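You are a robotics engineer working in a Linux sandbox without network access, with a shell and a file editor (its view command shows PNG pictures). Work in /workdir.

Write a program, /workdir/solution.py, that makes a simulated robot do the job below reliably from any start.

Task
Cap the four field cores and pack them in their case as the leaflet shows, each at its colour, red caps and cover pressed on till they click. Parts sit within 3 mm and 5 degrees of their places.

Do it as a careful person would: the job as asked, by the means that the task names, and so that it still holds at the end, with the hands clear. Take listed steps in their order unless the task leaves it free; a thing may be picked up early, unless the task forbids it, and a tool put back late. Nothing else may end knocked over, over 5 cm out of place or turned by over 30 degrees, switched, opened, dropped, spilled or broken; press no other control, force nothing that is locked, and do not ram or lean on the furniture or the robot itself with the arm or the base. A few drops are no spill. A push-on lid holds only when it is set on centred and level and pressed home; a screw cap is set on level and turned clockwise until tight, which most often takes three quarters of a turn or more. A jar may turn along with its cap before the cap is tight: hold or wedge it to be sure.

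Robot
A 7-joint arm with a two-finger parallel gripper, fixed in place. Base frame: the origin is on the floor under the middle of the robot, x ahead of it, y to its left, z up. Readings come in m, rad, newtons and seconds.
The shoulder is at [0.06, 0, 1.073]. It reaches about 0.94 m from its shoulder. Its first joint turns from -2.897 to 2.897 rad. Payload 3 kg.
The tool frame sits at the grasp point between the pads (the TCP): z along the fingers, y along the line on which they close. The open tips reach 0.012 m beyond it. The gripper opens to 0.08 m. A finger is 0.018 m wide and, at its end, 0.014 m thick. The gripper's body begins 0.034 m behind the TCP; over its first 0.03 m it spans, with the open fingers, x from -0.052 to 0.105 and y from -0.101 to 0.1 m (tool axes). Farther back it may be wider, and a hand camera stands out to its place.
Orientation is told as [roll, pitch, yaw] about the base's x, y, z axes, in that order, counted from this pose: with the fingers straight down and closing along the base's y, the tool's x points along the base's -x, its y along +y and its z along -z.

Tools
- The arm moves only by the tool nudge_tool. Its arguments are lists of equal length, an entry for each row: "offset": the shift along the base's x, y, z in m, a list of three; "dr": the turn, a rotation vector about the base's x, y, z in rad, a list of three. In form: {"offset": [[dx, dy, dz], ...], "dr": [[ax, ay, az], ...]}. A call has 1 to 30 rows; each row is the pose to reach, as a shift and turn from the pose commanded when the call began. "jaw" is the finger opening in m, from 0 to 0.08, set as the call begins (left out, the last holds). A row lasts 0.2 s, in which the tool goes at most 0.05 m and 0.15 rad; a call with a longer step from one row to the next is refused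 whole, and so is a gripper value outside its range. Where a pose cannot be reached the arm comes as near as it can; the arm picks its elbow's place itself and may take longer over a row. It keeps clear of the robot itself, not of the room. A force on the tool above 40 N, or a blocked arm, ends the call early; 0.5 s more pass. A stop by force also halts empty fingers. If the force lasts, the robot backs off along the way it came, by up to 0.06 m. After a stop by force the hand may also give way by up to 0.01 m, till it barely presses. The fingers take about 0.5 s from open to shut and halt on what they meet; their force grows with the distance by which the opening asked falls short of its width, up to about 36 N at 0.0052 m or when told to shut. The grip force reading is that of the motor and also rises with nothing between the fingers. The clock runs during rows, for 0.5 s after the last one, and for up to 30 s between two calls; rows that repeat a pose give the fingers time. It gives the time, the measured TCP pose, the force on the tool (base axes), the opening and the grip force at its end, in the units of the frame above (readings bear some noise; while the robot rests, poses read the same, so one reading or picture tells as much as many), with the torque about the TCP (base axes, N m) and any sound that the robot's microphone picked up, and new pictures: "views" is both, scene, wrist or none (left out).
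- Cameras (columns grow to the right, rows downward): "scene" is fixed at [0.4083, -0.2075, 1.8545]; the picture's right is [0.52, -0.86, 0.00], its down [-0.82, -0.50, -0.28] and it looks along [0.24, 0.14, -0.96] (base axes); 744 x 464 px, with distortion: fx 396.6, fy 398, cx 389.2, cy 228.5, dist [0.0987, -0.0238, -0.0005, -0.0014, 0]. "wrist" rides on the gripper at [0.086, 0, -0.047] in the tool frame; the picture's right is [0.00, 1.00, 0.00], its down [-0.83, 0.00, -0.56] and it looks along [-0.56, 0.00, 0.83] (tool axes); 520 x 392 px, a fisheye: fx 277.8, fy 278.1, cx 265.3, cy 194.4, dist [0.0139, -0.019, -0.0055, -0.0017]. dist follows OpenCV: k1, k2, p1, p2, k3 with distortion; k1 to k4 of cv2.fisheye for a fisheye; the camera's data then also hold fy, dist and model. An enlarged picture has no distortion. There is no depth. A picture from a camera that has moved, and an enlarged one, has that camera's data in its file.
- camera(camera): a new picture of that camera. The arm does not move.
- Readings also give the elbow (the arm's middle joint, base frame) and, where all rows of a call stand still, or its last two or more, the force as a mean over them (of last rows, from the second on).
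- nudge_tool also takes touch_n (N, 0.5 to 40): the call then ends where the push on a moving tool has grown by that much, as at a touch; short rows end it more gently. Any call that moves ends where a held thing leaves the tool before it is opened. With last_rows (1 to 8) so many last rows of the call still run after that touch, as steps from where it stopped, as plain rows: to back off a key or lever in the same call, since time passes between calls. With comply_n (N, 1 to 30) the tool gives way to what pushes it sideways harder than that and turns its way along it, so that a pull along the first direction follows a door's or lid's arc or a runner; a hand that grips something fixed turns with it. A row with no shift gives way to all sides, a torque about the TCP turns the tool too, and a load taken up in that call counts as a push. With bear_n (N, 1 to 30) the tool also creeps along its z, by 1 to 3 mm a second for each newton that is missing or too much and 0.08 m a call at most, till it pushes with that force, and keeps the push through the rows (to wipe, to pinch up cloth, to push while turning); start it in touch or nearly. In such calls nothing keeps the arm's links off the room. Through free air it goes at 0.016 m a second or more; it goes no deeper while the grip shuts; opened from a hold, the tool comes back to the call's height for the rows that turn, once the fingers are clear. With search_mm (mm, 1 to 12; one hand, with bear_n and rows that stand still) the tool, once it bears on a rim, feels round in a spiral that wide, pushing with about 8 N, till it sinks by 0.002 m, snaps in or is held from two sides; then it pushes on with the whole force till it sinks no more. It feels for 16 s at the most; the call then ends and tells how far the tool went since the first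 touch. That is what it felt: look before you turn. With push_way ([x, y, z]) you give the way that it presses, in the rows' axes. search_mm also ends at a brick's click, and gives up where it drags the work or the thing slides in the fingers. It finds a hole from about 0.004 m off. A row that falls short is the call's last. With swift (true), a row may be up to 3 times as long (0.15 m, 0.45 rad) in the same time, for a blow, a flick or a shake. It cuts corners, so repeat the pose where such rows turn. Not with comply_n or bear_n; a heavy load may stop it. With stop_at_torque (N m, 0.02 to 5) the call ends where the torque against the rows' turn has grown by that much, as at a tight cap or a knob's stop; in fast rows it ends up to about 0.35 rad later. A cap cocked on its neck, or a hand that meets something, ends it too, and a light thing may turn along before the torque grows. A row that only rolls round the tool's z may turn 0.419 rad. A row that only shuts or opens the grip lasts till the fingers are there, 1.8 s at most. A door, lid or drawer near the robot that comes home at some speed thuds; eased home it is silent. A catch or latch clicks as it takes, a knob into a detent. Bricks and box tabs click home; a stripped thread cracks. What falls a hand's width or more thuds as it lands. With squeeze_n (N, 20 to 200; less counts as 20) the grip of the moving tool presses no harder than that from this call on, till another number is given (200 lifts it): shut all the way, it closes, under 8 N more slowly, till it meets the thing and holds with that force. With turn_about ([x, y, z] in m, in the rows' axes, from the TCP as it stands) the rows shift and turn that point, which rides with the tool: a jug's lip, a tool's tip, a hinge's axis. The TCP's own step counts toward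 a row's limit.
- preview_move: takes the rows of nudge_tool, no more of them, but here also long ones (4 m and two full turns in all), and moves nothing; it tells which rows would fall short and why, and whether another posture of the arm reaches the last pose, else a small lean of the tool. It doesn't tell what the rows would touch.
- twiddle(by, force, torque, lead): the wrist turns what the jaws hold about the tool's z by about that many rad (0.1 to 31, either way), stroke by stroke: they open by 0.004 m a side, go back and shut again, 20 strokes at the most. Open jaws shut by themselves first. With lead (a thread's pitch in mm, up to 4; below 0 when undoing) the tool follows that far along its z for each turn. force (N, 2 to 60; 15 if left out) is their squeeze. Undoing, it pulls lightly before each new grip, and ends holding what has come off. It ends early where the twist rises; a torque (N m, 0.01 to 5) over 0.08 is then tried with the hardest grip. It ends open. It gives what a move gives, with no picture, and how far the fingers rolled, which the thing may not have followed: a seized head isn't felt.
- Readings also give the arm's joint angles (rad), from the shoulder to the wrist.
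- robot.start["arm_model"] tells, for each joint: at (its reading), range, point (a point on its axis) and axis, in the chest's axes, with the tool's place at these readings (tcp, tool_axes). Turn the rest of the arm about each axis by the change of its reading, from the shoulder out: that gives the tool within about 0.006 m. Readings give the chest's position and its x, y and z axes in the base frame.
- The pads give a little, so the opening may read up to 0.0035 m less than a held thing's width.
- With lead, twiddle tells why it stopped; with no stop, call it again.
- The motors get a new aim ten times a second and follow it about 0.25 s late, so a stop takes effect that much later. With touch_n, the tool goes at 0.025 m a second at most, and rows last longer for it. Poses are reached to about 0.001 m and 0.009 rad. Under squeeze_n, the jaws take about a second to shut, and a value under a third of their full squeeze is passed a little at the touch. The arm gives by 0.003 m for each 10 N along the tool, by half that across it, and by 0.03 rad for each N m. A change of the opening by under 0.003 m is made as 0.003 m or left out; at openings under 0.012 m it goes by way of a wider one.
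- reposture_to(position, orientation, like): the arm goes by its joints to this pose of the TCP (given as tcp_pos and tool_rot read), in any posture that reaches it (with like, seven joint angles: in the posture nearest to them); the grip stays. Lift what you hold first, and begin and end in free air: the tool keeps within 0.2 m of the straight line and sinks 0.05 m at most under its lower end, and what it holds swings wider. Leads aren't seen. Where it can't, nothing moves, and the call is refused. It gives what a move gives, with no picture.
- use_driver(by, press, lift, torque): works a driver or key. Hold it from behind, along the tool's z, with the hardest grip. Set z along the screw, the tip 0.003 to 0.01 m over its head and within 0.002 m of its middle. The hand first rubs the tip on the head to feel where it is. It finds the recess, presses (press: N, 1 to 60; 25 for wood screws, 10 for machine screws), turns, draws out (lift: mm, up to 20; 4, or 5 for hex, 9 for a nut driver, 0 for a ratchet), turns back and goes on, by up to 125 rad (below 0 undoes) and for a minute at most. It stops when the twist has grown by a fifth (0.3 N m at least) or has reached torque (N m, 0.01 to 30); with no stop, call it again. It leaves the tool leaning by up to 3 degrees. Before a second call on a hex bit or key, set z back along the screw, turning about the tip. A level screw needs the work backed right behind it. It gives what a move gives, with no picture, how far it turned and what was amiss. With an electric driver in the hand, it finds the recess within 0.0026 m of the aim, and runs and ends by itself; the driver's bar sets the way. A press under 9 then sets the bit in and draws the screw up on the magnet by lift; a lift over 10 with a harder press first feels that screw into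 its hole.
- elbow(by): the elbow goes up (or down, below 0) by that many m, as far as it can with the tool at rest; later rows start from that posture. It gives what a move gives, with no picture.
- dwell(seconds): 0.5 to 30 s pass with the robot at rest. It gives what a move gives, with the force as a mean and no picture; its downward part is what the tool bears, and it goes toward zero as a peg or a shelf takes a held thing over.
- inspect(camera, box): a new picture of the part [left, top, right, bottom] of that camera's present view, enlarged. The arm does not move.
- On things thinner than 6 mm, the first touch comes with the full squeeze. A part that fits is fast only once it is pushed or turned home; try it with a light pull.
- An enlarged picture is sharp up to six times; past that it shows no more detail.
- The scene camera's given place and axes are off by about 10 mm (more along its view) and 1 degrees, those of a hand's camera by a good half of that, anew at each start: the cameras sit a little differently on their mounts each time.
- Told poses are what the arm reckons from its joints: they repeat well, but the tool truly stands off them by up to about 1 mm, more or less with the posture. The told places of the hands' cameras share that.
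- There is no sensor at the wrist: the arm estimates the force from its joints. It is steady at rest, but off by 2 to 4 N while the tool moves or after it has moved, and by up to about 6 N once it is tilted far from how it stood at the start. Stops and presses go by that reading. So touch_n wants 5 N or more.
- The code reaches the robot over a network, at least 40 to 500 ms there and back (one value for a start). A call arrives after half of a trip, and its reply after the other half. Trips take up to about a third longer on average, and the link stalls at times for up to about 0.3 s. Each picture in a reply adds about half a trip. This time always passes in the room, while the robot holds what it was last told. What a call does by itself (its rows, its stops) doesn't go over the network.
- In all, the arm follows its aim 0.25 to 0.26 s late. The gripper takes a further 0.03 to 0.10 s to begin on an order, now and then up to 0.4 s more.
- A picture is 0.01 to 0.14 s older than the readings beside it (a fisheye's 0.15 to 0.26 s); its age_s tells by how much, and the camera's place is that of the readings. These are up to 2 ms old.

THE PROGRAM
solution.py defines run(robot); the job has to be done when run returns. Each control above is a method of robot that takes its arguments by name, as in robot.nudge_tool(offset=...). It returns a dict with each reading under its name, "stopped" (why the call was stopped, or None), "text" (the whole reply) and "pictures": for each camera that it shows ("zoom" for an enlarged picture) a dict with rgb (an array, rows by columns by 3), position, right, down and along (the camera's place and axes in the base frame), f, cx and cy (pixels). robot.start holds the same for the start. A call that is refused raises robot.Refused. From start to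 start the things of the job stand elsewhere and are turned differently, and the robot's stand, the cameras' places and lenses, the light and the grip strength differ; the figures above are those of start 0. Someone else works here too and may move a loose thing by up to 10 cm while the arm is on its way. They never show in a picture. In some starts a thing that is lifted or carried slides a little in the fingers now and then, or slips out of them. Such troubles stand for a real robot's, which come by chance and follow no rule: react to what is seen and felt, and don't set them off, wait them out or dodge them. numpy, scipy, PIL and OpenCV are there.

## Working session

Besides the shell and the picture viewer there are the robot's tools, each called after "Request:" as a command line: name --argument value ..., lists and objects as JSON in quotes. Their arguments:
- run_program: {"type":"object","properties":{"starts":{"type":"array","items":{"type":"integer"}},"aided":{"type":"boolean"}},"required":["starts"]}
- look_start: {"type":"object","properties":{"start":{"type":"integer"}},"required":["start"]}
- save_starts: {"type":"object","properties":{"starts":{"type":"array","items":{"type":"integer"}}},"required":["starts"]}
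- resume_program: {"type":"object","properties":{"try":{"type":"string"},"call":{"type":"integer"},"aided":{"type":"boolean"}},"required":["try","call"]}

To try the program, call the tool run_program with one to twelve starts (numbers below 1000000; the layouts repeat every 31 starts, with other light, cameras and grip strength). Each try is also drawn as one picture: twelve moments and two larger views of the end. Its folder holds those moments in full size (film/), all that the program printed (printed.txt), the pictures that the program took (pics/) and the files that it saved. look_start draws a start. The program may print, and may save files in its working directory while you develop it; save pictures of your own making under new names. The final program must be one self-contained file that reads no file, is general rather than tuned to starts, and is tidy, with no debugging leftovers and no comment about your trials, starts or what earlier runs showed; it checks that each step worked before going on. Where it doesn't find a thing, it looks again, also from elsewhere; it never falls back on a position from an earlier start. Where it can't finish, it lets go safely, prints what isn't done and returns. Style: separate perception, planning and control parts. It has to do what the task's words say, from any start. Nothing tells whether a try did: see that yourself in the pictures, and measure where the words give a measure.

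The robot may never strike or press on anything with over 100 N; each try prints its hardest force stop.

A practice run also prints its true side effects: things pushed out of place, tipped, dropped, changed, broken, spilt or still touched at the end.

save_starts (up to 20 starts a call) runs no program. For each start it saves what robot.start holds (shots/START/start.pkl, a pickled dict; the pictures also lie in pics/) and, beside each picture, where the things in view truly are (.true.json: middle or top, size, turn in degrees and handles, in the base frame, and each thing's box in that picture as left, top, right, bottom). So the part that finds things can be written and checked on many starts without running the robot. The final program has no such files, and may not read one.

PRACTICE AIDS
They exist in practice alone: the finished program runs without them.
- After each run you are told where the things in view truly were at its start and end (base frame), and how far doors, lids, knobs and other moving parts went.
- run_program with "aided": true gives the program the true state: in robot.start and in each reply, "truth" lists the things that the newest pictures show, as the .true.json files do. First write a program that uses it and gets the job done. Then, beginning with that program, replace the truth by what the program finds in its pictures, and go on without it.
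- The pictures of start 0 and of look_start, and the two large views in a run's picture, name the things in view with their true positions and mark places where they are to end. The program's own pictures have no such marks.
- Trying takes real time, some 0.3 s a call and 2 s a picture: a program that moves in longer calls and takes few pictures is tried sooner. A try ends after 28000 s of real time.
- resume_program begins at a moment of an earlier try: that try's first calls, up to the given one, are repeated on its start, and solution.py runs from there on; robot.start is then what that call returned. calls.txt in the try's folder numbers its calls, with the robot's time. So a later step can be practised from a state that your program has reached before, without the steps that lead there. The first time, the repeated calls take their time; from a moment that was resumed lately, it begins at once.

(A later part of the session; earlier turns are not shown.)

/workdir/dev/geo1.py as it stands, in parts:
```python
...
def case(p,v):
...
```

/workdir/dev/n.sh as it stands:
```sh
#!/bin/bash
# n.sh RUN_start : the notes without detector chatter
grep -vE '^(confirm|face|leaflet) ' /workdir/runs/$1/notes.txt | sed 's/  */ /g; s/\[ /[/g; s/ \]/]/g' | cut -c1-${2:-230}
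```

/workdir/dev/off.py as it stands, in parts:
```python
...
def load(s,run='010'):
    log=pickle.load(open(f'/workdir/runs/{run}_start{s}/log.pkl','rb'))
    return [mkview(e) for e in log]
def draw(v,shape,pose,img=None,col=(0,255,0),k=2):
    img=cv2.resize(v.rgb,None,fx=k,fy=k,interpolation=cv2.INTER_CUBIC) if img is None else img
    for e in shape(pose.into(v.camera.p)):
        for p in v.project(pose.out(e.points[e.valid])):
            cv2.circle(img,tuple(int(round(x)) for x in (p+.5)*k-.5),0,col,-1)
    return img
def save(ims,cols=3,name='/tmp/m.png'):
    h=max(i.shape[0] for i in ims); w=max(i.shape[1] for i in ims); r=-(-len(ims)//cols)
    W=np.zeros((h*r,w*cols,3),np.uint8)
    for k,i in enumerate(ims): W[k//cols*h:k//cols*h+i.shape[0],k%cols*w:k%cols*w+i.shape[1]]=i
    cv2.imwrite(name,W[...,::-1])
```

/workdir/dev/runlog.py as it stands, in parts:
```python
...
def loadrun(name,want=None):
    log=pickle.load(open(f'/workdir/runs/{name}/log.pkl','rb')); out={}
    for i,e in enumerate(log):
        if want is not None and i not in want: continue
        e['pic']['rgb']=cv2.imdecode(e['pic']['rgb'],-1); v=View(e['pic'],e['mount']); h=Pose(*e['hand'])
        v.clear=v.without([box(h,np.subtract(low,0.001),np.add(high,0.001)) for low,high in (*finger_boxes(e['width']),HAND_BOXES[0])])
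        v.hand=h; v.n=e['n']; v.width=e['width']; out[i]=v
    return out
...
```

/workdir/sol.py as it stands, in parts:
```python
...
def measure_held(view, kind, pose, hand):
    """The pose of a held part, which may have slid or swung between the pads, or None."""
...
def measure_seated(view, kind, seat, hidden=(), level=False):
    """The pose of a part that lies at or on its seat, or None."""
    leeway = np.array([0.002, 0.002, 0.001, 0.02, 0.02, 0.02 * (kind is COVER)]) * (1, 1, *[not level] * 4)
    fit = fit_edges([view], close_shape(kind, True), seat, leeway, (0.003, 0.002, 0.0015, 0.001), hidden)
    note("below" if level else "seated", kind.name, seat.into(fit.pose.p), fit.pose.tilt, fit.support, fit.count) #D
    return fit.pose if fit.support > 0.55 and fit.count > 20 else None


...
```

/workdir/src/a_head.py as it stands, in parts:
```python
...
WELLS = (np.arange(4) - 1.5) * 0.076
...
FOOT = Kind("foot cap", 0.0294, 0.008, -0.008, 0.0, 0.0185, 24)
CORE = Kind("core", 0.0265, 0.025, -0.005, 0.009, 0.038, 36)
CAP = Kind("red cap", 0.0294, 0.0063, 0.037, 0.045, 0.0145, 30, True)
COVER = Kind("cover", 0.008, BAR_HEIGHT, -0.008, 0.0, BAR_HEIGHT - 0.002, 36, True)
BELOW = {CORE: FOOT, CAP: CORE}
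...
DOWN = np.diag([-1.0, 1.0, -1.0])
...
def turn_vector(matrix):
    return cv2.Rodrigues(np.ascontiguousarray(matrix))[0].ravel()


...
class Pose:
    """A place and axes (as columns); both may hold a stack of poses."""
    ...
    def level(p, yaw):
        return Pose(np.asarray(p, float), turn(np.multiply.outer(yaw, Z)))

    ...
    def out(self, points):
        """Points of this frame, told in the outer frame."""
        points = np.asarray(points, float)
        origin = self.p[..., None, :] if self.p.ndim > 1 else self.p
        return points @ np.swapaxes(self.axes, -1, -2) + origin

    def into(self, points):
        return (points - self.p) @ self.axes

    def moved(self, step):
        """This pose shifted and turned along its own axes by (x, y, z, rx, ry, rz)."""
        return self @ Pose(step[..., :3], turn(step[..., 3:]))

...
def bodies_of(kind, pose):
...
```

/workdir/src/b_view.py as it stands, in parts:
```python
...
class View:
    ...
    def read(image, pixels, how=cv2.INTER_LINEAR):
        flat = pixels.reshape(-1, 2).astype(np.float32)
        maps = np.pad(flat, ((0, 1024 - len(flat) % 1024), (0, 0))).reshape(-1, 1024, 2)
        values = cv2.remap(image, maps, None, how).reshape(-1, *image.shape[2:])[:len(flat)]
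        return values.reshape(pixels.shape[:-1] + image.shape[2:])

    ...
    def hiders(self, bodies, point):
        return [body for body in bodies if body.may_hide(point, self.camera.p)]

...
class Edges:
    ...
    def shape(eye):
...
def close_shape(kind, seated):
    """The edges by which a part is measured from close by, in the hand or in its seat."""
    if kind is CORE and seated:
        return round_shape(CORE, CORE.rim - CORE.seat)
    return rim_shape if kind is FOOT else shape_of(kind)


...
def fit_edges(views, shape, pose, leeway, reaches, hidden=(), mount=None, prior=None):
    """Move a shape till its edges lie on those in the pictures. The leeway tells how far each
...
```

View /workdir/start0/pics/000_scene.png

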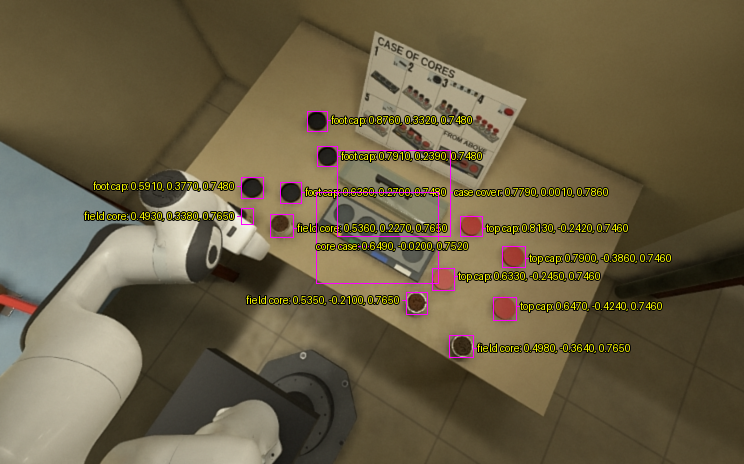

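```bash
cd /workdir; dev/n.sh 014_start38 210 | sed -n '379,560p'
```

```text
took [-0.0003 0.0006 0.0079] 0.0577
best seat a red cap [0.5925 0.3325 0.8156 0.0028 -0.0028 2.3556] 0.0069
route 0.02 0.8456 2
#199 t412 5 {} -> [0.6804 0.2592 0.8453] [-0.004 0. 2.356] w 0.0577 F [0. -2. -1.] 
#200 t414 6 {} -> [0.5927 0.3326 0.8458] [-0.004 0. 2.358] w 0.0577 F [1. -3. -0.] 
#201 inspect pic 52 
held red cap [0.0003 0.0008 -0.0007] 0.0273 0.9846 65
case [-0. -0.0001 0.0002] 0.0001 1. 119
below core [0.0017 -0.0003 -0.] 0. 0.8018 111
align [0.0013 -0.0011 0.0007 -0.0151 -0.0228 -0.0022]
#202 t416 4 {} -> [0.5941 0.3313 0.8293] [-0.007 0.026 2.356] w 0.0577 F [-2. -2. 0.] 
#203 t419 11 {'touch_n': 12} -> [0.5947 0.3312 0.8181] [-0.01 0.03 2.357] w 0.0577 F [-1. -0. 6.] 
touch [0.0007 -0.0003 0.0016 -0.0019 -0.0027 0.0014] [-1.2 -0.3 5.6]
#204 t422 8 {'bear_n': 24} -> [0.5957 0.3323 0.8162] [-0.014 0.028 2.356] w 0.0573 F [-4. -4. 23.] 
press [0.5957 0.3323 0.8162 -0.0099 -0.0297 2.3562] [-4.32 -3.97 21.17] 0
#205 t423 2 {} -> [0.5956 0.332 0.8157] [-0.012 0.032 2.356] w 0.0577 F [-1. -3. 8.] 
#206 t425 8 {'bear_n': 30} -> [0.5949 0.3332 0.8105] [-0.014 0.031 2.356] w 0.0573 F [-6. -5. 29.] snap 
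press [0.5949 0.3332 0.8105 -0.012 -0.0318 2.3562] [-5.44 -4.31 25.39] 1
#207 t426 2 {} -> [0.5949 0.3329 0.8106] [-0.012 0.03 2.358] w 0.0573 F [-2. -2. 13.] 
#208 t427 2 {} -> [0.5944 0.3317 0.8108] [-0.012 0.028 2.356] w 0.0573 F [-1. 1. 6.] 
#209 t429 4 {'jaw': 0.0668} -> [0.5942 0.3316 0.8109] [-0.012 0.028 2.356] w 0.0667 F [-0. -1. -0.] 
#210 t431 4 {} -> [0.5941 0.3314 0.8437] [-0.012 0.028 2.356] w 0.0667 F [1. -2. -1.] 
#211 t432 3 {'jaw': 0.08} -> [0.5934 0.3315 0.8744] [-0.012 0.028 2.356] w 0.0796 F [0. -2. -1.] 
#212 inspect pic 53 
case [0. 0.0001 0.0002] 0.0002 0.9751 201
seated red cap [0.001 -0.001 -0.0009] 0.0061 0.7558 86
grasp red cap [0.74 0.1489 0.7549 -0. -0. 2.3562] 0.02 False
grasp red cap [0.74 0.1489 0.7549 -0. -0. 2.3562] 0.02 True
route 0.02 0.8738 2
#213 t435 9 {} -> [0.7406 0.1473 0.8743] [0.006 0. 2.356] w 0.0796 F [-3. -0. -0.] 
#214 t437 3 {} -> [0.7401 0.1496 0.8178] [0.006 0.001 2.356] w 0.0796 F [0. -0. 1.] 
#215 camera pic 54 
case [0. 0. 0.] 0. 0. 0
grasp red cap [0.7401 0.1491 0.7549 -0. -0. 2.3562] 0.02 True
#216 t439 3 {'jaw': 0.0748} -> [0.7406 0.1492 0.7871] [0. -0.004 2.356] w 0.0745 F [0. -1. 0.] 
#217 inspect pic 55 
loose red cap [-0.0003 0. -0.] 1. 86
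#218 t442 10 {'touch_n': 7} -> [0.7404 0.1494 0.7548] [0. -0.004 2.356] w 0.0745 F [1. -2. 2.] 
#219 t444 4 {'jaw': 0.0, 'squeeze_n': 30} -> [0.7405 0.1494 0.755] [0. -0.004 2.356] w 0.0581 F [1. -2. 2.] 
took [-0.0003 0.0007 0.0083] 0.0581
best seat a red cap [0.5389 0.3862 0.816 0.0028 0.0028 2.3559] 0.0069
route 0.02 0.856 2
#220 t446 6 {} -> [0.7405 0.1495 0.8563] [0. -0.006 2.356] w 0.0581 F [1. -2. -1.] 
#221 t450 15 {} -> [0.5391 0.3869 0.8561] [0. -0.004 2.356] w 0.0581 F [1. -4. -1.] 
#222 t451 2 {} -> [0.539 0.3868 0.8465] [0. -0.004 2.356] w 0.0581 F [0. -2. 0.] 
#223 inspect pic 56 
held red cap [0.0008 0.0006 -0.0009] 0.0229 1. 65
case [-0.0003 -0.0002 0.0004] 0.0005 0.9333 75
below core [0.0022 -0.0003 -0.] 0. 0.8021 96
align [0.0018 -0.0024 0.0008 -0.0141 -0.018 0.0004]
#224 t454 4 {} -> [0.5414 0.3848 0.8303] [-0.003 0.019 2.356] w 0.0581 F [-1. -2. 2.] 
#225 t456 11 {'touch_n': 12} -> [0.5413 0.385 0.8191] [-0.005 0.018 2.356] w 0.0581 F [-1. -2. 6.] 
touch [0.0005 0.0006 0.0018 0.0021 -0.0011 -0.0003] [-1.3 -1.8 5.9]
#226 t459 8 {'bear_n': 24} -> [0.5421 0.3863 0.8168] [-0.01 0.021 2.356] w 0.0581 F [-4. -4. 23.] 
press [0.5421 0.3863 0.8168 -0.0078 -0.0219 2.3561] [-3.71 -4.36 20.88] 0
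#227 t460 2 {} -> [0.5419 0.3862 0.8168] [-0.01 0.021 2.358] w 0.0581 F [-0. -2. 10.] 
#228 t462 8 {'bear_n': 30} -> [0.5414 0.3869 0.8085] [-0.007 0.021 2.358] w 0.0581 F [-8. -6. 29.] snap 
press [0.5414 0.3869 0.8085 -0.0099 -0.0198 2.3581] [-5.57 -4.79 24.44] 1
#229 t463 2 {} -> [0.5413 0.3865 0.8086] [-0.009 0.019 2.36] w 0.0581 F [-3. -2. 14.] 
#230 t465 2 {} -> [0.5411 0.3855 0.8089] [-0.007 0.019 2.358] w 0.0581 F [-1. -2. 5.] 
#231 t467 4 {'jaw': 0.0668} -> [0.5411 0.3856 0.809] [-0.004 0.019 2.358] w 0.0675 F [1. -2. 2.] 
#232 t468 4 {} -> [0.5405 0.3842 0.8426] [-0.004 0.019 2.356] w 0.0675 F [-1. -4. -1.] 
#233 t470 3 {'jaw': 0.08} -> [0.5406 0.3841 0.8721] [-0.004 0.019 2.356] w 0.08 F [-1. -2. -2.] 
#234 inspect pic 57 
case [0.0003 0.0005 0.0002] -0.0004 0.9886 175
seated red cap [0.001 -0.0002 -0.0007] 0.0146 0.7558 86
grasp red cap [0.778 0.2839 0.7549 -0. -0. 2.3562] 0.02 False
grasp red cap [0.778 0.2839 0.7549 -0. -0. 2.3562] 0.02 True
route 0.02 0.8721 2
#235 t473 10 {} -> [0.7777 0.2837 0.8722] [0.002 -0.002 2.36] w 0.08 F [-1. -2. 1.] 
#236 t474 3 {} -> [0.7776 0.284 0.8178] [0.002 -0.002 2.36] w 0.08 F [-0. -2. -1.] 
#237 camera pic 58 
case [0. 0. 0.] 0. 0. 0
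grasp red cap [0.7785 0.2839 0.7549 -0. -0. 2.3562] 0.02 True
#238 t477 3 {'jaw': 0.0748} -> [0.7778 0.2842 0.7865] [0.002 -0.002 2.36] w 0.0749 F [1. -2. 1.] 
#239 inspect pic 59 
loose red cap [-0.0006 0. -0.] 0.9651 86
#240 t480 9 {'touch_n': 7} -> [0.7782 0.2842 0.7553] [0.002 -0.002 2.36] w 0.0749 F [-2. -1. 1.] 
#241 t482 4 {'jaw': 0.0, 'squeeze_n': 30} -> [0.7782 0.2841 0.7553] [0.002 -0.002 2.353] w 0.0581 F [-1. -2. -0.] 
took [-0. 0.0003 0.0086] 0.0581
best seat a red cap [0.4852 0.4403 0.8163 0. 0.0028 2.3529] 0.0069
route 0.02 0.8563 2
#242 t484 6 {} -> [0.7777 0.284 0.8563] [0.002 -0.002 2.353] w 0.0581 F [-0. -1. -2.] 
#243 t488 16 {} -> [0.4853 0.4405 0.8566] [0.002 -0.002 2.353] w 0.0581 F [0. -4. -1.] 
#244 t489 2 {} -> [0.4854 0.4405 0.8466] [0.002 -0.002 2.353] w 0.0581 F [-2. -2. 0.] 
#245 inspect pic 60 
held red cap [0.0004 0.0005 -0.0006] 0.0173 0.9692 65
case [0.0002 -0.0002 0.0003] -0.0004 1. 71
below core [0.0014 0.0004 -0.] 0. 0.8021 96
align [0.0016 -0.001 0.0006 -0.0098 -0.0143 -0.0005]
#246 t491 4 {} -> [0.4866 0.4393 0.8306] [0.002 0.014 2.353] w 0.0573 F [-0. -2. 0.] 
#247 t494 11 {'touch_n': 12} -> [0.4869 0.4401 0.8225] [0.002 0.014 2.353] w 0.0573 F [0. -3. 0.] stopped in row 11: the force on the tool changed by as much as was asked; the commanded pose now lies on the row
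touch [-0.0001 0.0006 0.0053 -0.0016 0.003 0.0004] [0.2 -2.7 0.5]
#248 t511 5 {'bear_n': 10, 'search_mm': 3} -> [0.4875 0.4385 0.8147] [-0.009 0.019 2.334] w 0.0573 F [-1. -2. 10.] 
search [0.0005 -0.001 -0.0025 0.0022 -0.0082 -0.0185] [-1.71 -1.03 7.82]
#249 t514 8 {'bear_n': 24} -> [0.4877 0.44 0.8134] [-0.009 0.016 2.351] w 0.0573 F [-3. -4. 23.] snap 
press [0.4877 0.44 0.8134 -0.005 -0.0177 2.3511] [-3.69 -3.91 21.97] 1
#250 t515 2 {} -> [0.4874 0.4388 0.8135] [-0.009 0.016 2.351] w 0.0573 F [0. -0. 8.] 
#251 t516 2 {} -> [0.487 0.4384 0.8136] [-0.009 0.014 2.351] w 0.0573 F [0. -1. 5.] 
#252 t518 4 {'jaw': 0.0668} -> [0.4856 0.4377 0.8117] [0. 0.019 2.351] w 0.0675 F [0. -2. -1.] 
#253 t519 4 {} -> [0.4858 0.4382 0.8468] [0. 0.019 2.351] w 0.0675 F [1. -1. -3.] 
#254 t521 3 {'jaw': 0.08} -> [0.4854 0.4383 0.8765] [0. 0.019 2.351] w 0.08 F [-1. -2. -1.] 
#255 inspect pic 61 
case [0.0005 0.0006 0.0002] -0.0002 0.9844 128
seated red cap [0.0008 -0.0024 -0.0009] 0.01 0.7093 86
grasp red cap [0.8396 0.2055 0.7558 -0.0087 -0.0996 3.0543] 0.02 False
grasp red cap [0.8396 0.2055 0.7558 -0.0087 -0.0996 3.0543] 0.02 False
route 0.02 0.8767 2
#256 t538 16 {} -> [0.8398 0.2053 0.8765] [0. 0.098 3.051] w 0.08 F [-1. -1. 1.] 
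#257 t539 3 {} -> [0.8398 0.2055 0.8189] [0. 0.098 3.051] w 0.08 F [0. -2. 1.] 
#258 camera pic 62 
case [0. 0. 0.] 0. 0. 0
grasp red cap [0.8396 0.2055 0.7558 -0.0087 -0.0996 3.0543] 0.02 False
#259 t548 3 {'jaw': 0.08} -> [0.8397 0.2056 0.788] [0. 0.098 3.051] w 0.08 F [0. -1. 0.] 
#260 inspect pic 63 
loose red cap [-0.0007 -0. -0.] 1. 86
#261 t551 10 {'touch_n': 7} -> [0.8391 0.2054 0.756] [0. 0.098 3.051] w 0.08 F [-0. -3. 0.] 
#262 t553 4 {'jaw': 0.0, 'squeeze_n': 30} -> [0.8393 0.2054 0.7561] [-0.002 0.098 3.051] w 0.0577 F [-1. -2. 1.] 
took [-0.0013 -0. 0.0093] 0.0577
best park [0.8093 0.1754 0.7561 -0.0069 -0.0978 3.0511] 0.02
route 0.02 0.8201 2
#263 t555 4 {} -> [0.8393 0.2062 0.8203] [0. 0.098 3.051] w 0.0577 F [0. -1. -0.] 
#264 t557 3 {} -> [0.809 0.1758 0.8197] [0. 0.098 3.051] w 0.0577 F [-1. -2. -0.] 
#265 t558 4 {} -> [0.8093 0.1752 0.77] [0. 0.098 3.051] w 0.0577 F [1. -3. 2.] 
#266 t561 9 {'touch_n': 5} -> [0.8091 0.1753 0.7562] [-0.002 0.098 3.051] w 0.0577 F [-0. -2. 5.] 
#267 t562 2 {} -> [0.809 0.1753 0.7562] [0. 0.098 3.051] w 0.0577 F [0. -2. 2.] 
#268 t563 4 {'jaw': 0.0668} -> [0.809 0.1753 0.7562] [0. 0.098 3.051] w 0.0667 F [-0. -2. 1.] 
#269 t565 4 {} -> [0.8096 0.1749 0.7912] [0. 0.098 3.051] w 0.0667 F [-1. -3. -3.] 
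#270 t566 3 {'jaw': 0.08} -> [0.8092 0.1754 0.8205] [0. 0.098 3.051] w 0.08 F [0. -2. -1.] 
grasp red cap [0.8087 0.1754 0.7549 -0. -0. 3.0543] 0.02 False
grasp red cap [0.8087 0.1754 0.7549 -0. -0. 3.0543] 0.02 True
route 0.02 0.8211 2
#271 t568 3 {} -> [0.8084 0.1756 0.821] [-0.003 0.004 3.052] w 0.08 F [1. -2. -2.] 
#272 t569 2 {} -> [0.8086 0.176 0.8178] [-0.003 0.004 3.052] w 0.08 F [-1. -2. 0.] 
#273 camera pic 64 
case [0. 0. 0.] 0. 0. 0
grasp red cap [0.8105 0.1792 0.7549 -0. -0. 3.0543] 0.02 True
#274 t571 3 {'jaw': 0.0748} -> [0.811 0.1786 0.7869] [-0.003 0.004 3.052] w 0.0749 F [0. -2. 0.] 
#275 inspect pic 65 
loose red cap [-0.0003 -0. -0.] 1. 86
#276 t574 10 {'touch_n': 7} -> [0.8108 0.179 0.7549] [-0.003 0.004 3.052] w 0.0749 F [0. -2. 2.] 
#277 t576 4 {'jaw': 0.0, 'squeeze_n': 30} -> [0.8105 0.179 0.7546] [0.002 -0.005 3.06] w 0.0581 F [-0. -1. 0.] 
took [-0.0003 -0.0001 0.0079] 0.0581
best seat a red cap [0.4326 0.4937 0.8156 0.0019 0.005 2.4049] 0.0069
route 0.02 0.8556 2
#278 t578 6 {} -> [0.8099 0.1796 0.8553] [0.002 -0.005 3.06] w 0.0581 F [1. -0. 0.] 
#279 t584 23 {} -> [0.4324 0.4937 0.8556] [0.002 -0.005 2.41] w 0.0581 F [1. -3. 0.] 
#280 t585 2 {} -> [0.4328 0.4938 0.8452] [0.002 -0.005 2.41] w 0.0581 F [0. -3. 1.] 
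#281 inspect pic 66 
held red cap [0.0005 0.0007 -0.0002] 0.0162 0.9375 64
case [0. -0.0005 0.0002] 0.0004 1. 57
below core [0.0019 0.0006 0.] 0. 0.8085 94
align [0.0019 -0.0012 0.0008 -0.0076 -0.0144 -0.0048]
#282 t587 4 {} -> [0.4347 0.4925 0.8289] [-0.005 0.01 2.402] w 0.0581 F [1. -1. -0.] 
#283 t590 11 {'touch_n': 12} -> [0.4346 0.493 0.8165] [-0.005 0.012 2.402] w 0.0581 F [-1. -2. 4.] 
touch [-0.0001 0.0004 0.0005 0.0013 -0.0029 -0.0032] [-0.6 -1.7 4.4]
#284 t592 8 {'bear_n': 24} -> [0.4346 0.4941 0.8118] [-0.007 0.009 2.401] w 0.0581 F [-4. -5. 22.] snap 
press [0.4346 0.4941 0.8118 -0.0009 -0.0114 2.401] [-4.11 -4.99 19.49] 1
#285 t593 2 {} -> [0.4346 0.4937 0.8119] [-0.009 0.009 2.403] w 0.0581 F [-2. -2. 10.] 
#286 t594 2 {} -> [0.4342 0.4933 0.8119] [-0.007 0.01 2.401] w 0.0581 F [1. -2. 4.] 
#287 t596 4 {'jaw': 0.0668} -> [0.4351 0.493 0.8112] [-0.007 0.01 2.401] w 0.0671 F [1. -1. 1.] 
#288 t598 4 {} -> [0.4346 0.4922 0.8458] [-0.007 0.01 2.401] w 0.0671 F [-0. -1. -2.] 
#289 t599 3 {'jaw': 0.08} -> [0.434 0.4923 0.8758] [-0.007 0.009 2.401] w 0.08 F [-1. -2. -2.] 
#290 inspect pic 67 
case [0.0002 0.0001 0.0002] -0.0012 1. 84
seated red cap [0.0013 -0.0001 -0.0021] 0.016 0.9302 86
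grasp cover [0.6231 0.5212 0.8244 -0. -0. 2.3651] 0.02 False
grasp cover [0.6231 0.5212 0.8244 -0. -0. 2.3651] 0.02 True
route 0.02 0.9094 2
#291 t601 3 {} -> [0.435 0.4922 0.9086] [-0.007 0.01 2.401] w 0.08 F [0. -2. -1.] 
#292 t603 8 {} -> [0.6231 0.521 0.9087] [0.007 -0.003 2.365] w 0.08 F [-0. -3. -0.] 
#293 camera pic 68 
case [0. 0.0006 0.0001] -0.001 0.9773 44
grasp cover [0.6246 0.5202 0.8244 -0. -0. 2.3636] 0.02 True
#294 t605 3 {'jaw': 0.032} -> [0.6244 0.5203 0.8557] [0.005 0.003 2.367] w 0.0347 F [0. -2. 0.] 
#295 inspect pic 69 
loose cover [-0.0008 0.0004 -0.] 0.9355 93
#296 t608 9 {'touch_n': 7} -> [0.6241 0.5208 0.8239] [0.005 0.003 2.367] w 0.032 F [-0. -1. -0.] 
#297 t610 4 {'jaw': 0.0, 'squeeze_n': 36} -> [0.6239 0.5206 0.8236] [-0.002 0. 2.365] w 0.016 F [-1. -1. -0.] 
took [-0.0001 0.0001 -0.0028] 0.016
best seat a cover [0.5129 0.4128 0.8396 0.0014 -0.0014 2.3557] 0.008
route 0.02 0.9192 2
```

```bash
cd /workdir/dev; cat off.py; python3 - <<'E'
import pickle
log=pickle.load(open('/workdir/runs/014_start38/log.pkl','rb'))
for t in log[56]['truth']: print(t)
E
python3 runlog.py 3 520 014_start38 52,56,60 014_start37 55 014_start19 55 014_start33 55
```

```text
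import sys; sys.path.insert(0,'/workdir')
from sol import *
import pickle,json,time,glob
np.set_printoptions(precision=4,suppress=True,linewidth=170)
STARTS=[0,1,3,6,8,11,18,23,26,30]
def truth(s):
    out=[]
    for c in ('scene','wrist'):
        for x in json.load(open(f'/workdir/shots/{s}/pics/000_{c}.true.json'))['things']:
            if not any(x['name']==y['name'] and np.allclose(x['centre'],y['centre']) for y in out): out.append(x)
    return out
def mkview(e,mount=np.zeros(6)):
    v=View(e['pic'],mount); h=Pose(*e['hand'])
    v.clear=v.without([box(h,np.subtract(low,0.002),np.add(high,0.002)) for low,high in finger_boxes(e['width'])])
    v.hand=h
    return v
def load(s,run='010'):
    log=pickle.load(open(f'/workdir/runs/{run}_start{s}/log.pkl','rb'))
    return [mkview(e) for e in log]
def draw(v,shape,pose,img=None,col=(0,255,0),k=2):
    img=cv2.resize(v.rgb,None,fx=k,fy=k,interpolation=cv2.INTER_CUBIC) if img is None else img
    for e in shape(pose.into(v.camera.p)):
        for p in v.project(pose.out(e.points[e.valid])):
            cv2.circle(img,tuple(int(round(x)) for x in (p+.5)*k-.5),0,col,-1)
    return img
def save(ims,cols=3,name='/tmp/m.png'):
    h=max(i.shape[0] for i in ims); w=max(i.shape[1] for i in ims); r=-(-len(ims)//cols)
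    W=np.zeros((h*r,w*cols,3),np.uint8)
    for k,i in enumerate(ims): W[k//cols*h:k//cols*h+i.shape[0],k%cols*w:k%cols*w+i.shape[1]]=i
    cv2.imwrite(name,W[...,::-1])
{'name': 'foot cap', 'centre': [0.594, 0.333, 0.764], 'size': [0.059, 0.059, 0.017], 'yaw': -124.0, 'tilt': 0, 'foot_top_z': [0.756, 0.773]}
{'name': 'field core', 'centre': [0.433, 0.494, 0.784], 'size': [0.053, 0.053, 0.05], 'yaw': -43.0, 'tilt': 0, 'foot_top_z': [0.759, 0.809]}
{'name': 'foot cap', 'centre': [0.54, 0.386, 0.764], 'size': [0.059, 0.059, 0.017], 'yaw': 141.0, 'tilt': 0, 'foot_top_z': [0.756, 0.773]}
{'name': 'field core', 'centre': [0.486, 0.441, 0.784], 'size': [0.053, 0.053, 0.05], 'yaw': -46.0, 'tilt': 0, 'foot_top_z': [0.759, 0.809]}
{'name': 'foot cap', 'centre': [0.433, 0.494, 0.764], 'size': [0.059, 0.059, 0.017], 'yaw': 82.0, 'tilt': 0, 'foot_top_z': [0.756, 0.773]}
{'name': 'field core', 'centre': [0.54, 0.386, 0.784], 'size': [0.053, 0.053, 0.05], 'yaw': -45.0, 'tilt': 0, 'foot_top_z': [0.759, 0.809]}
{'name': 'foot cap', 'centre': [0.486, 0.441, 0.764], 'size': [0.059, 0.059, 0.017], 'yaw': -168.0, 'tilt': 0, 'foot_top_z': [0.756, 0.773]}
{'name': 'field core', 'centre': [0.594, 0.332, 0.784], 'size': [0.053, 0.053, 0.05], 'yaw': -42.0, 'tilt': 0, 'foot_top_z': [0.759, 0.809]}
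{'name': 'top cap', 'centre': [0.594, 0.332, 0.806], 'size': [0.059, 0.059, 0.013], 'yaw': 56.0, 'tilt': 0, 'foot_top_z': [0.799, 0.812]}
{'name': 'top cap', 'centre': [0.539, 0.387, 0.838], 'size': [0.059, 0.059, 0.013], 'yaw': 68.0, 'tilt': 0, 'foot_top_z': [0.831, 0.844]}
{'name': 'top cap', 'centre': [0.779, 0.284, 0.746], 'size': [0.059, 0.059, 0.013], 'yaw': -25.0, 'tilt': 0, 'foot_top_z': [0.74, 0.753]}
{'name': 'top cap', 'centre': [0.84, 0.206, 0.746], 'size': [0.059, 0.059, 0.013], 'yaw': -24.0, 'tilt': 0, 'foot_top_z': [0.74, 0.753]}
{'name': 'case cover', 'centre': [0.624, 0.521, 0.786], 'size': [0.324, 0.096, 0.093], 'yaw': -45.0, 'tilt': 0, 'foot_top_z': [0.74, 0.833], 'handles': [[0.624, 0.521, 0.826]]}
{'name': 'core case', 'centre': [0.509, 0.409, 0.752], 'size': [0.336, 0.12, 0.024], 'yaw': -45.0, 'tilt': 0, 'foot_top_z': [0.74, 0.764]}
{'name': 'leaflet', 'centre': [0.723, 0.713, 0.873], 'size': [0.42, 0.193, 0.265], 'yaw': -45.0, 'tilt': 0, 'foot_top_z': [0.74, 1.005]}
```

View /tmp/m.png

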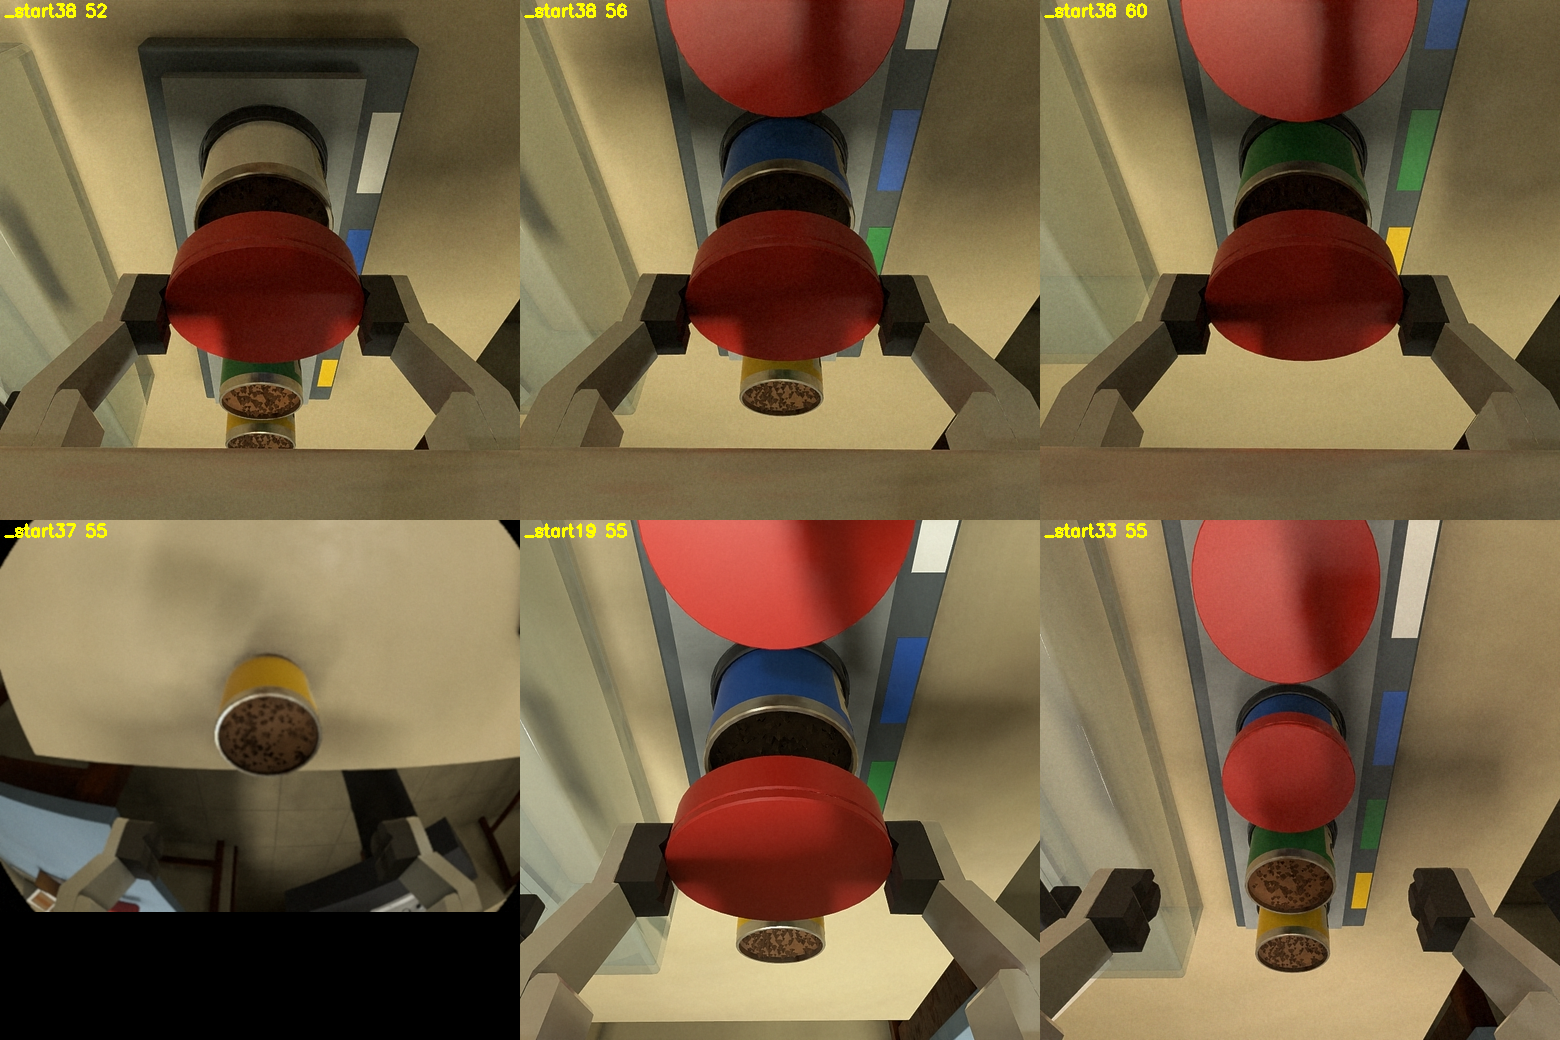

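```bash
cd /workdir/dev; cat > t16.py <<'E'
from runlog import *
def tr(name,i,what):
    log=pickle.load(open(f'/workdir/runs/{name}/log.pkl','rb')); h=log[i]['hand'][0]
    return sorted([t for t in log[i]['truth'] if what in t['name']],key=lambda t:np.linalg.norm(np.array(t['centre'])-h))[0]
ims=[]
for name,i in (('014_start38',56),('014_start19',55)):
    v=loadrun(name,[i])[i]; print(v.rgb.shape)
    g=(255*(v.rgb/255.)**0.5).astype(np.uint8); v2=v; v.rgb=g
    core=Pose(np.array(tr(name,i,'field core')['centre'])); cap=v.hand@Pose(np.array([0,0,0.0082]),DOWN)
    im=draw(v,close_shape(CORE,True),core,k=2); im=draw(v,close_shape(CAP,False),cap,im,(0,255,255),k=2)
    s=im.shape[0]; ims.append(im[int(.18*s):int(.73*s),int(.25*s):int(.75*s)])
save(ims,2)
E
python3 t16.py
```

```text
(520, 520, 3)
(520, 520, 3)
```

View /tmp/m.png

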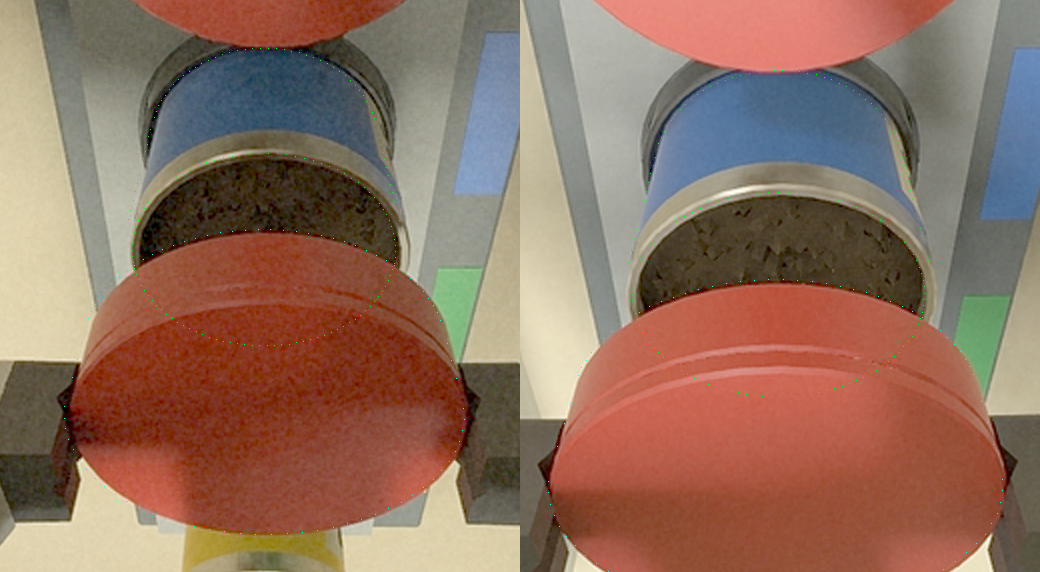

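```bash
cd /workdir/dev; cat > t17.py <<'E'
from runlog import *
NAME={FOOT:'foot cap',CORE:'field core',CAP:'top cap',COVER:'case cover'}
def items(runs,pat='^held'):
    for name in runs:
        txt=open(f'/workdir/runs/{name}/notes.txt').read().split('\n'); cur=None; want={}; took=None
        for l in txt:
            m=re.match(r'#\d+ (camera|inspect) pic (\d+)',l)
            if m: cur=int(m[2])
            if l.startswith('took'): took=np.array(re.findall(r'-?\d+\.\d*',l)[:3],float); took[1]=0
            if re.match(pat,l):
                for k in NAME:
                    if l.split(' ',1)[1].startswith(k.name): want.setdefault(cur,(k,took))
        log=pickle.load(open(f'/workdir/runs/{name}/log.pkl','rb'))
        for i,v in loadrun(name,want).items(): yield name,i,v,want[i][0],want[i][1],log[i]['truth']
def near(T,what,p): return sorted([t for t in T if t['name']==what],key=lambda t:np.linalg.norm(np.array(t['centre'])-p))[0]
def true_case(T):
    t=near(T,'core case',0); return Pose.level(np.array([*t['centre'][:2],0.764]),np.radians(t['yaw'])).moved(np.array([0,.006,0,0,0,0]))
def true_stacks(T,case):
    return [b for k in (FOOT,CORE,CAP) for t in T if t['name']==NAME[k] for b in bodies_of(k,Pose(np.array(t['centre'])))]
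RUNS=[f'014_start{s}' for s in (19,33,34,35,36,37,38,39)]
if __name__=='__main__':
    R={}
    for name,i,v,kind,took,T in items(RUNS):
        if kind is COVER: continue
        h=near(T,NAME[kind],v.hand.p); hp=np.array(h['centre']); case=true_case(T)
        f=fit_edges([v],case_shape,case,(0.004,0.004,0.001,0,0,0.02),(0.005,0.003,0.002,0.001),true_stacks(T,case))
        w=np.argmin(abs(WELLS-case.into(hp)[0])); wellp=f.pose.out([WELLS[w],0,0])
        H=v.hand.axes@DOWN; H=Pose.level(np.zeros(3),Pose(0,H).yaw).axes
        prior=v.hand@Pose(took,DOWN)
        fit=measure_held(v,kind,prior,v.hand)
        fl=fit_edges([v],close_shape(kind,False),prior,(0.01,0.001,0.01,0,0,0),(0.003,0.002,0.0015,0.001)).pose
        r=dict(prior=(prior.p-hp)@H,fit=(fit.p-hp)@H,flat=(fl.p-hp)@H,tilt=turn_vector(prior.axes.T@fit.axes)*[1,1,0]+[0,0,h['tilt']*1e-3],flat_prior=(fl.p-prior.p)@H)
        if kind in BELOW:
            b=np.array(near(T,NAME[BELOW[kind]],wellp)['centre']); place=Pose(np.array([*wellp[:2],f.pose.p[2]+BELOW[kind].seat+BELOW[kind].half]))
            others=[x for x in true_stacks(T,case) if np.linalg.norm((x.pose.p-place.p)[:2])>0.03]
            m=measure_seated(v,BELOW[kind],place,v.hiders(others,place.p)+bodies_of(kind,fit),level=True)
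            r['well']=(place.p-b)@H
            if m: r['below']=(m.p-b)@H; r['below_well']=(m.p-place.p)@H
        for k,x in r.items(): R.setdefault((kind.name,k),[]).append(x*1000)
    for k,x in R.items(): print(k,len(x),np.round(np.mean(x,0),2),np.round(np.std(x,0),2),np.round(np.abs(x).max(0),1))
E
python3 t17.py
```

```text
('foot cap', 'prior') 34 [ 1.39 -0.03 -0.62] [0.91 0.42 0.81] [3.1 1.  2.3]
('foot cap', 'fit') 34 [0.6  0.17 0.58] [1.49 0.71 1.21] [6.4 1.5 4.9]
('foot cap', 'flat') 34 [-1.46  0.17  1.83] [3.03 0.74 1.36] [12.6  1.6  6.8]
('foot cap', 'tilt') 34 [  1.56 -18.47   0.21] [ 5.89 29.98  1.02] [ 12.4 140.8   6. ]
('foot cap', 'flat_prior') 34 [-2.85  0.19  2.44] [2.8  0.44 1.65] [13.5  1.2  9.1]
('core', 'prior') 56 [0.67 0.06 0.21] [0.78 0.43 0.79] [2.5 1.  2.1]
('core', 'fit') 56 [1.41 0.33 0.31] [0.62 0.64 0.75] [2.6 1.6 1.5]
('core', 'flat') 56 [1.72 0.35 0.16] [0.86 0.7  0.86] [3.9 2.  1.7]
('core', 'tilt') 56 [  4.14 -17.65   0.52] [5.49 9.36 0.71] [17.1 42.7  2. ]
('core', 'flat_prior') 56 [ 1.05  0.29 -0.05] [0.94 0.59 0.57] [3.6 1.8 1.3]
('core', 'well') 56 [0.77 0.36 0.38] [0.98 0.63 0.7 ] [3.2 1.6 1.7]
('core', 'below') 55 [0.91 0.33 0.38] [0.78 0.67 0.71] [2.4 1.6 1.7]
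('core', 'below_well') 55 [ 0.14 -0.02  0.  ] [0.5  0.38 0.  ] [1.2 1.  0. ]
('red cap', 'prior') 43 [ 0.54 -0.03 -1.07] [1.02 0.34 2.61] [3.2 0.7 8.6]
('red cap', 'fit') 43 [ 1.09  0.37 -0.63] [0.67 0.62 0.82] [2.5 1.3 2.6]
('red cap', 'flat') 43 [ 0.64  0.14 -1.55] [2.21 0.79 4.79] [ 9.7  2.8 15.7]
('red cap', 'tilt') 43 [  2.88 -78.41   1.72] [  5.15 108.31   4.16] [ 16. 298.  14.]
('red cap', 'flat_prior') 43 [ 0.11  0.17 -0.49] [2.48 0.7  2.45] [9.5 3.  8.4]
('red cap', 'well') 43 [1.27 0.72 0.34] [0.97 0.87 0.72] [3.8 2.6 1.4]
('red cap', 'below') 43 [-0.48  0.47  0.34] [1.   0.65 0.72] [2.1 1.5 1.4]
('red cap', 'below_well') 43 [-1.76 -0.25 -0.  ] [0.58 0.49 0.  ] [2.8 1.6 0. ]
```

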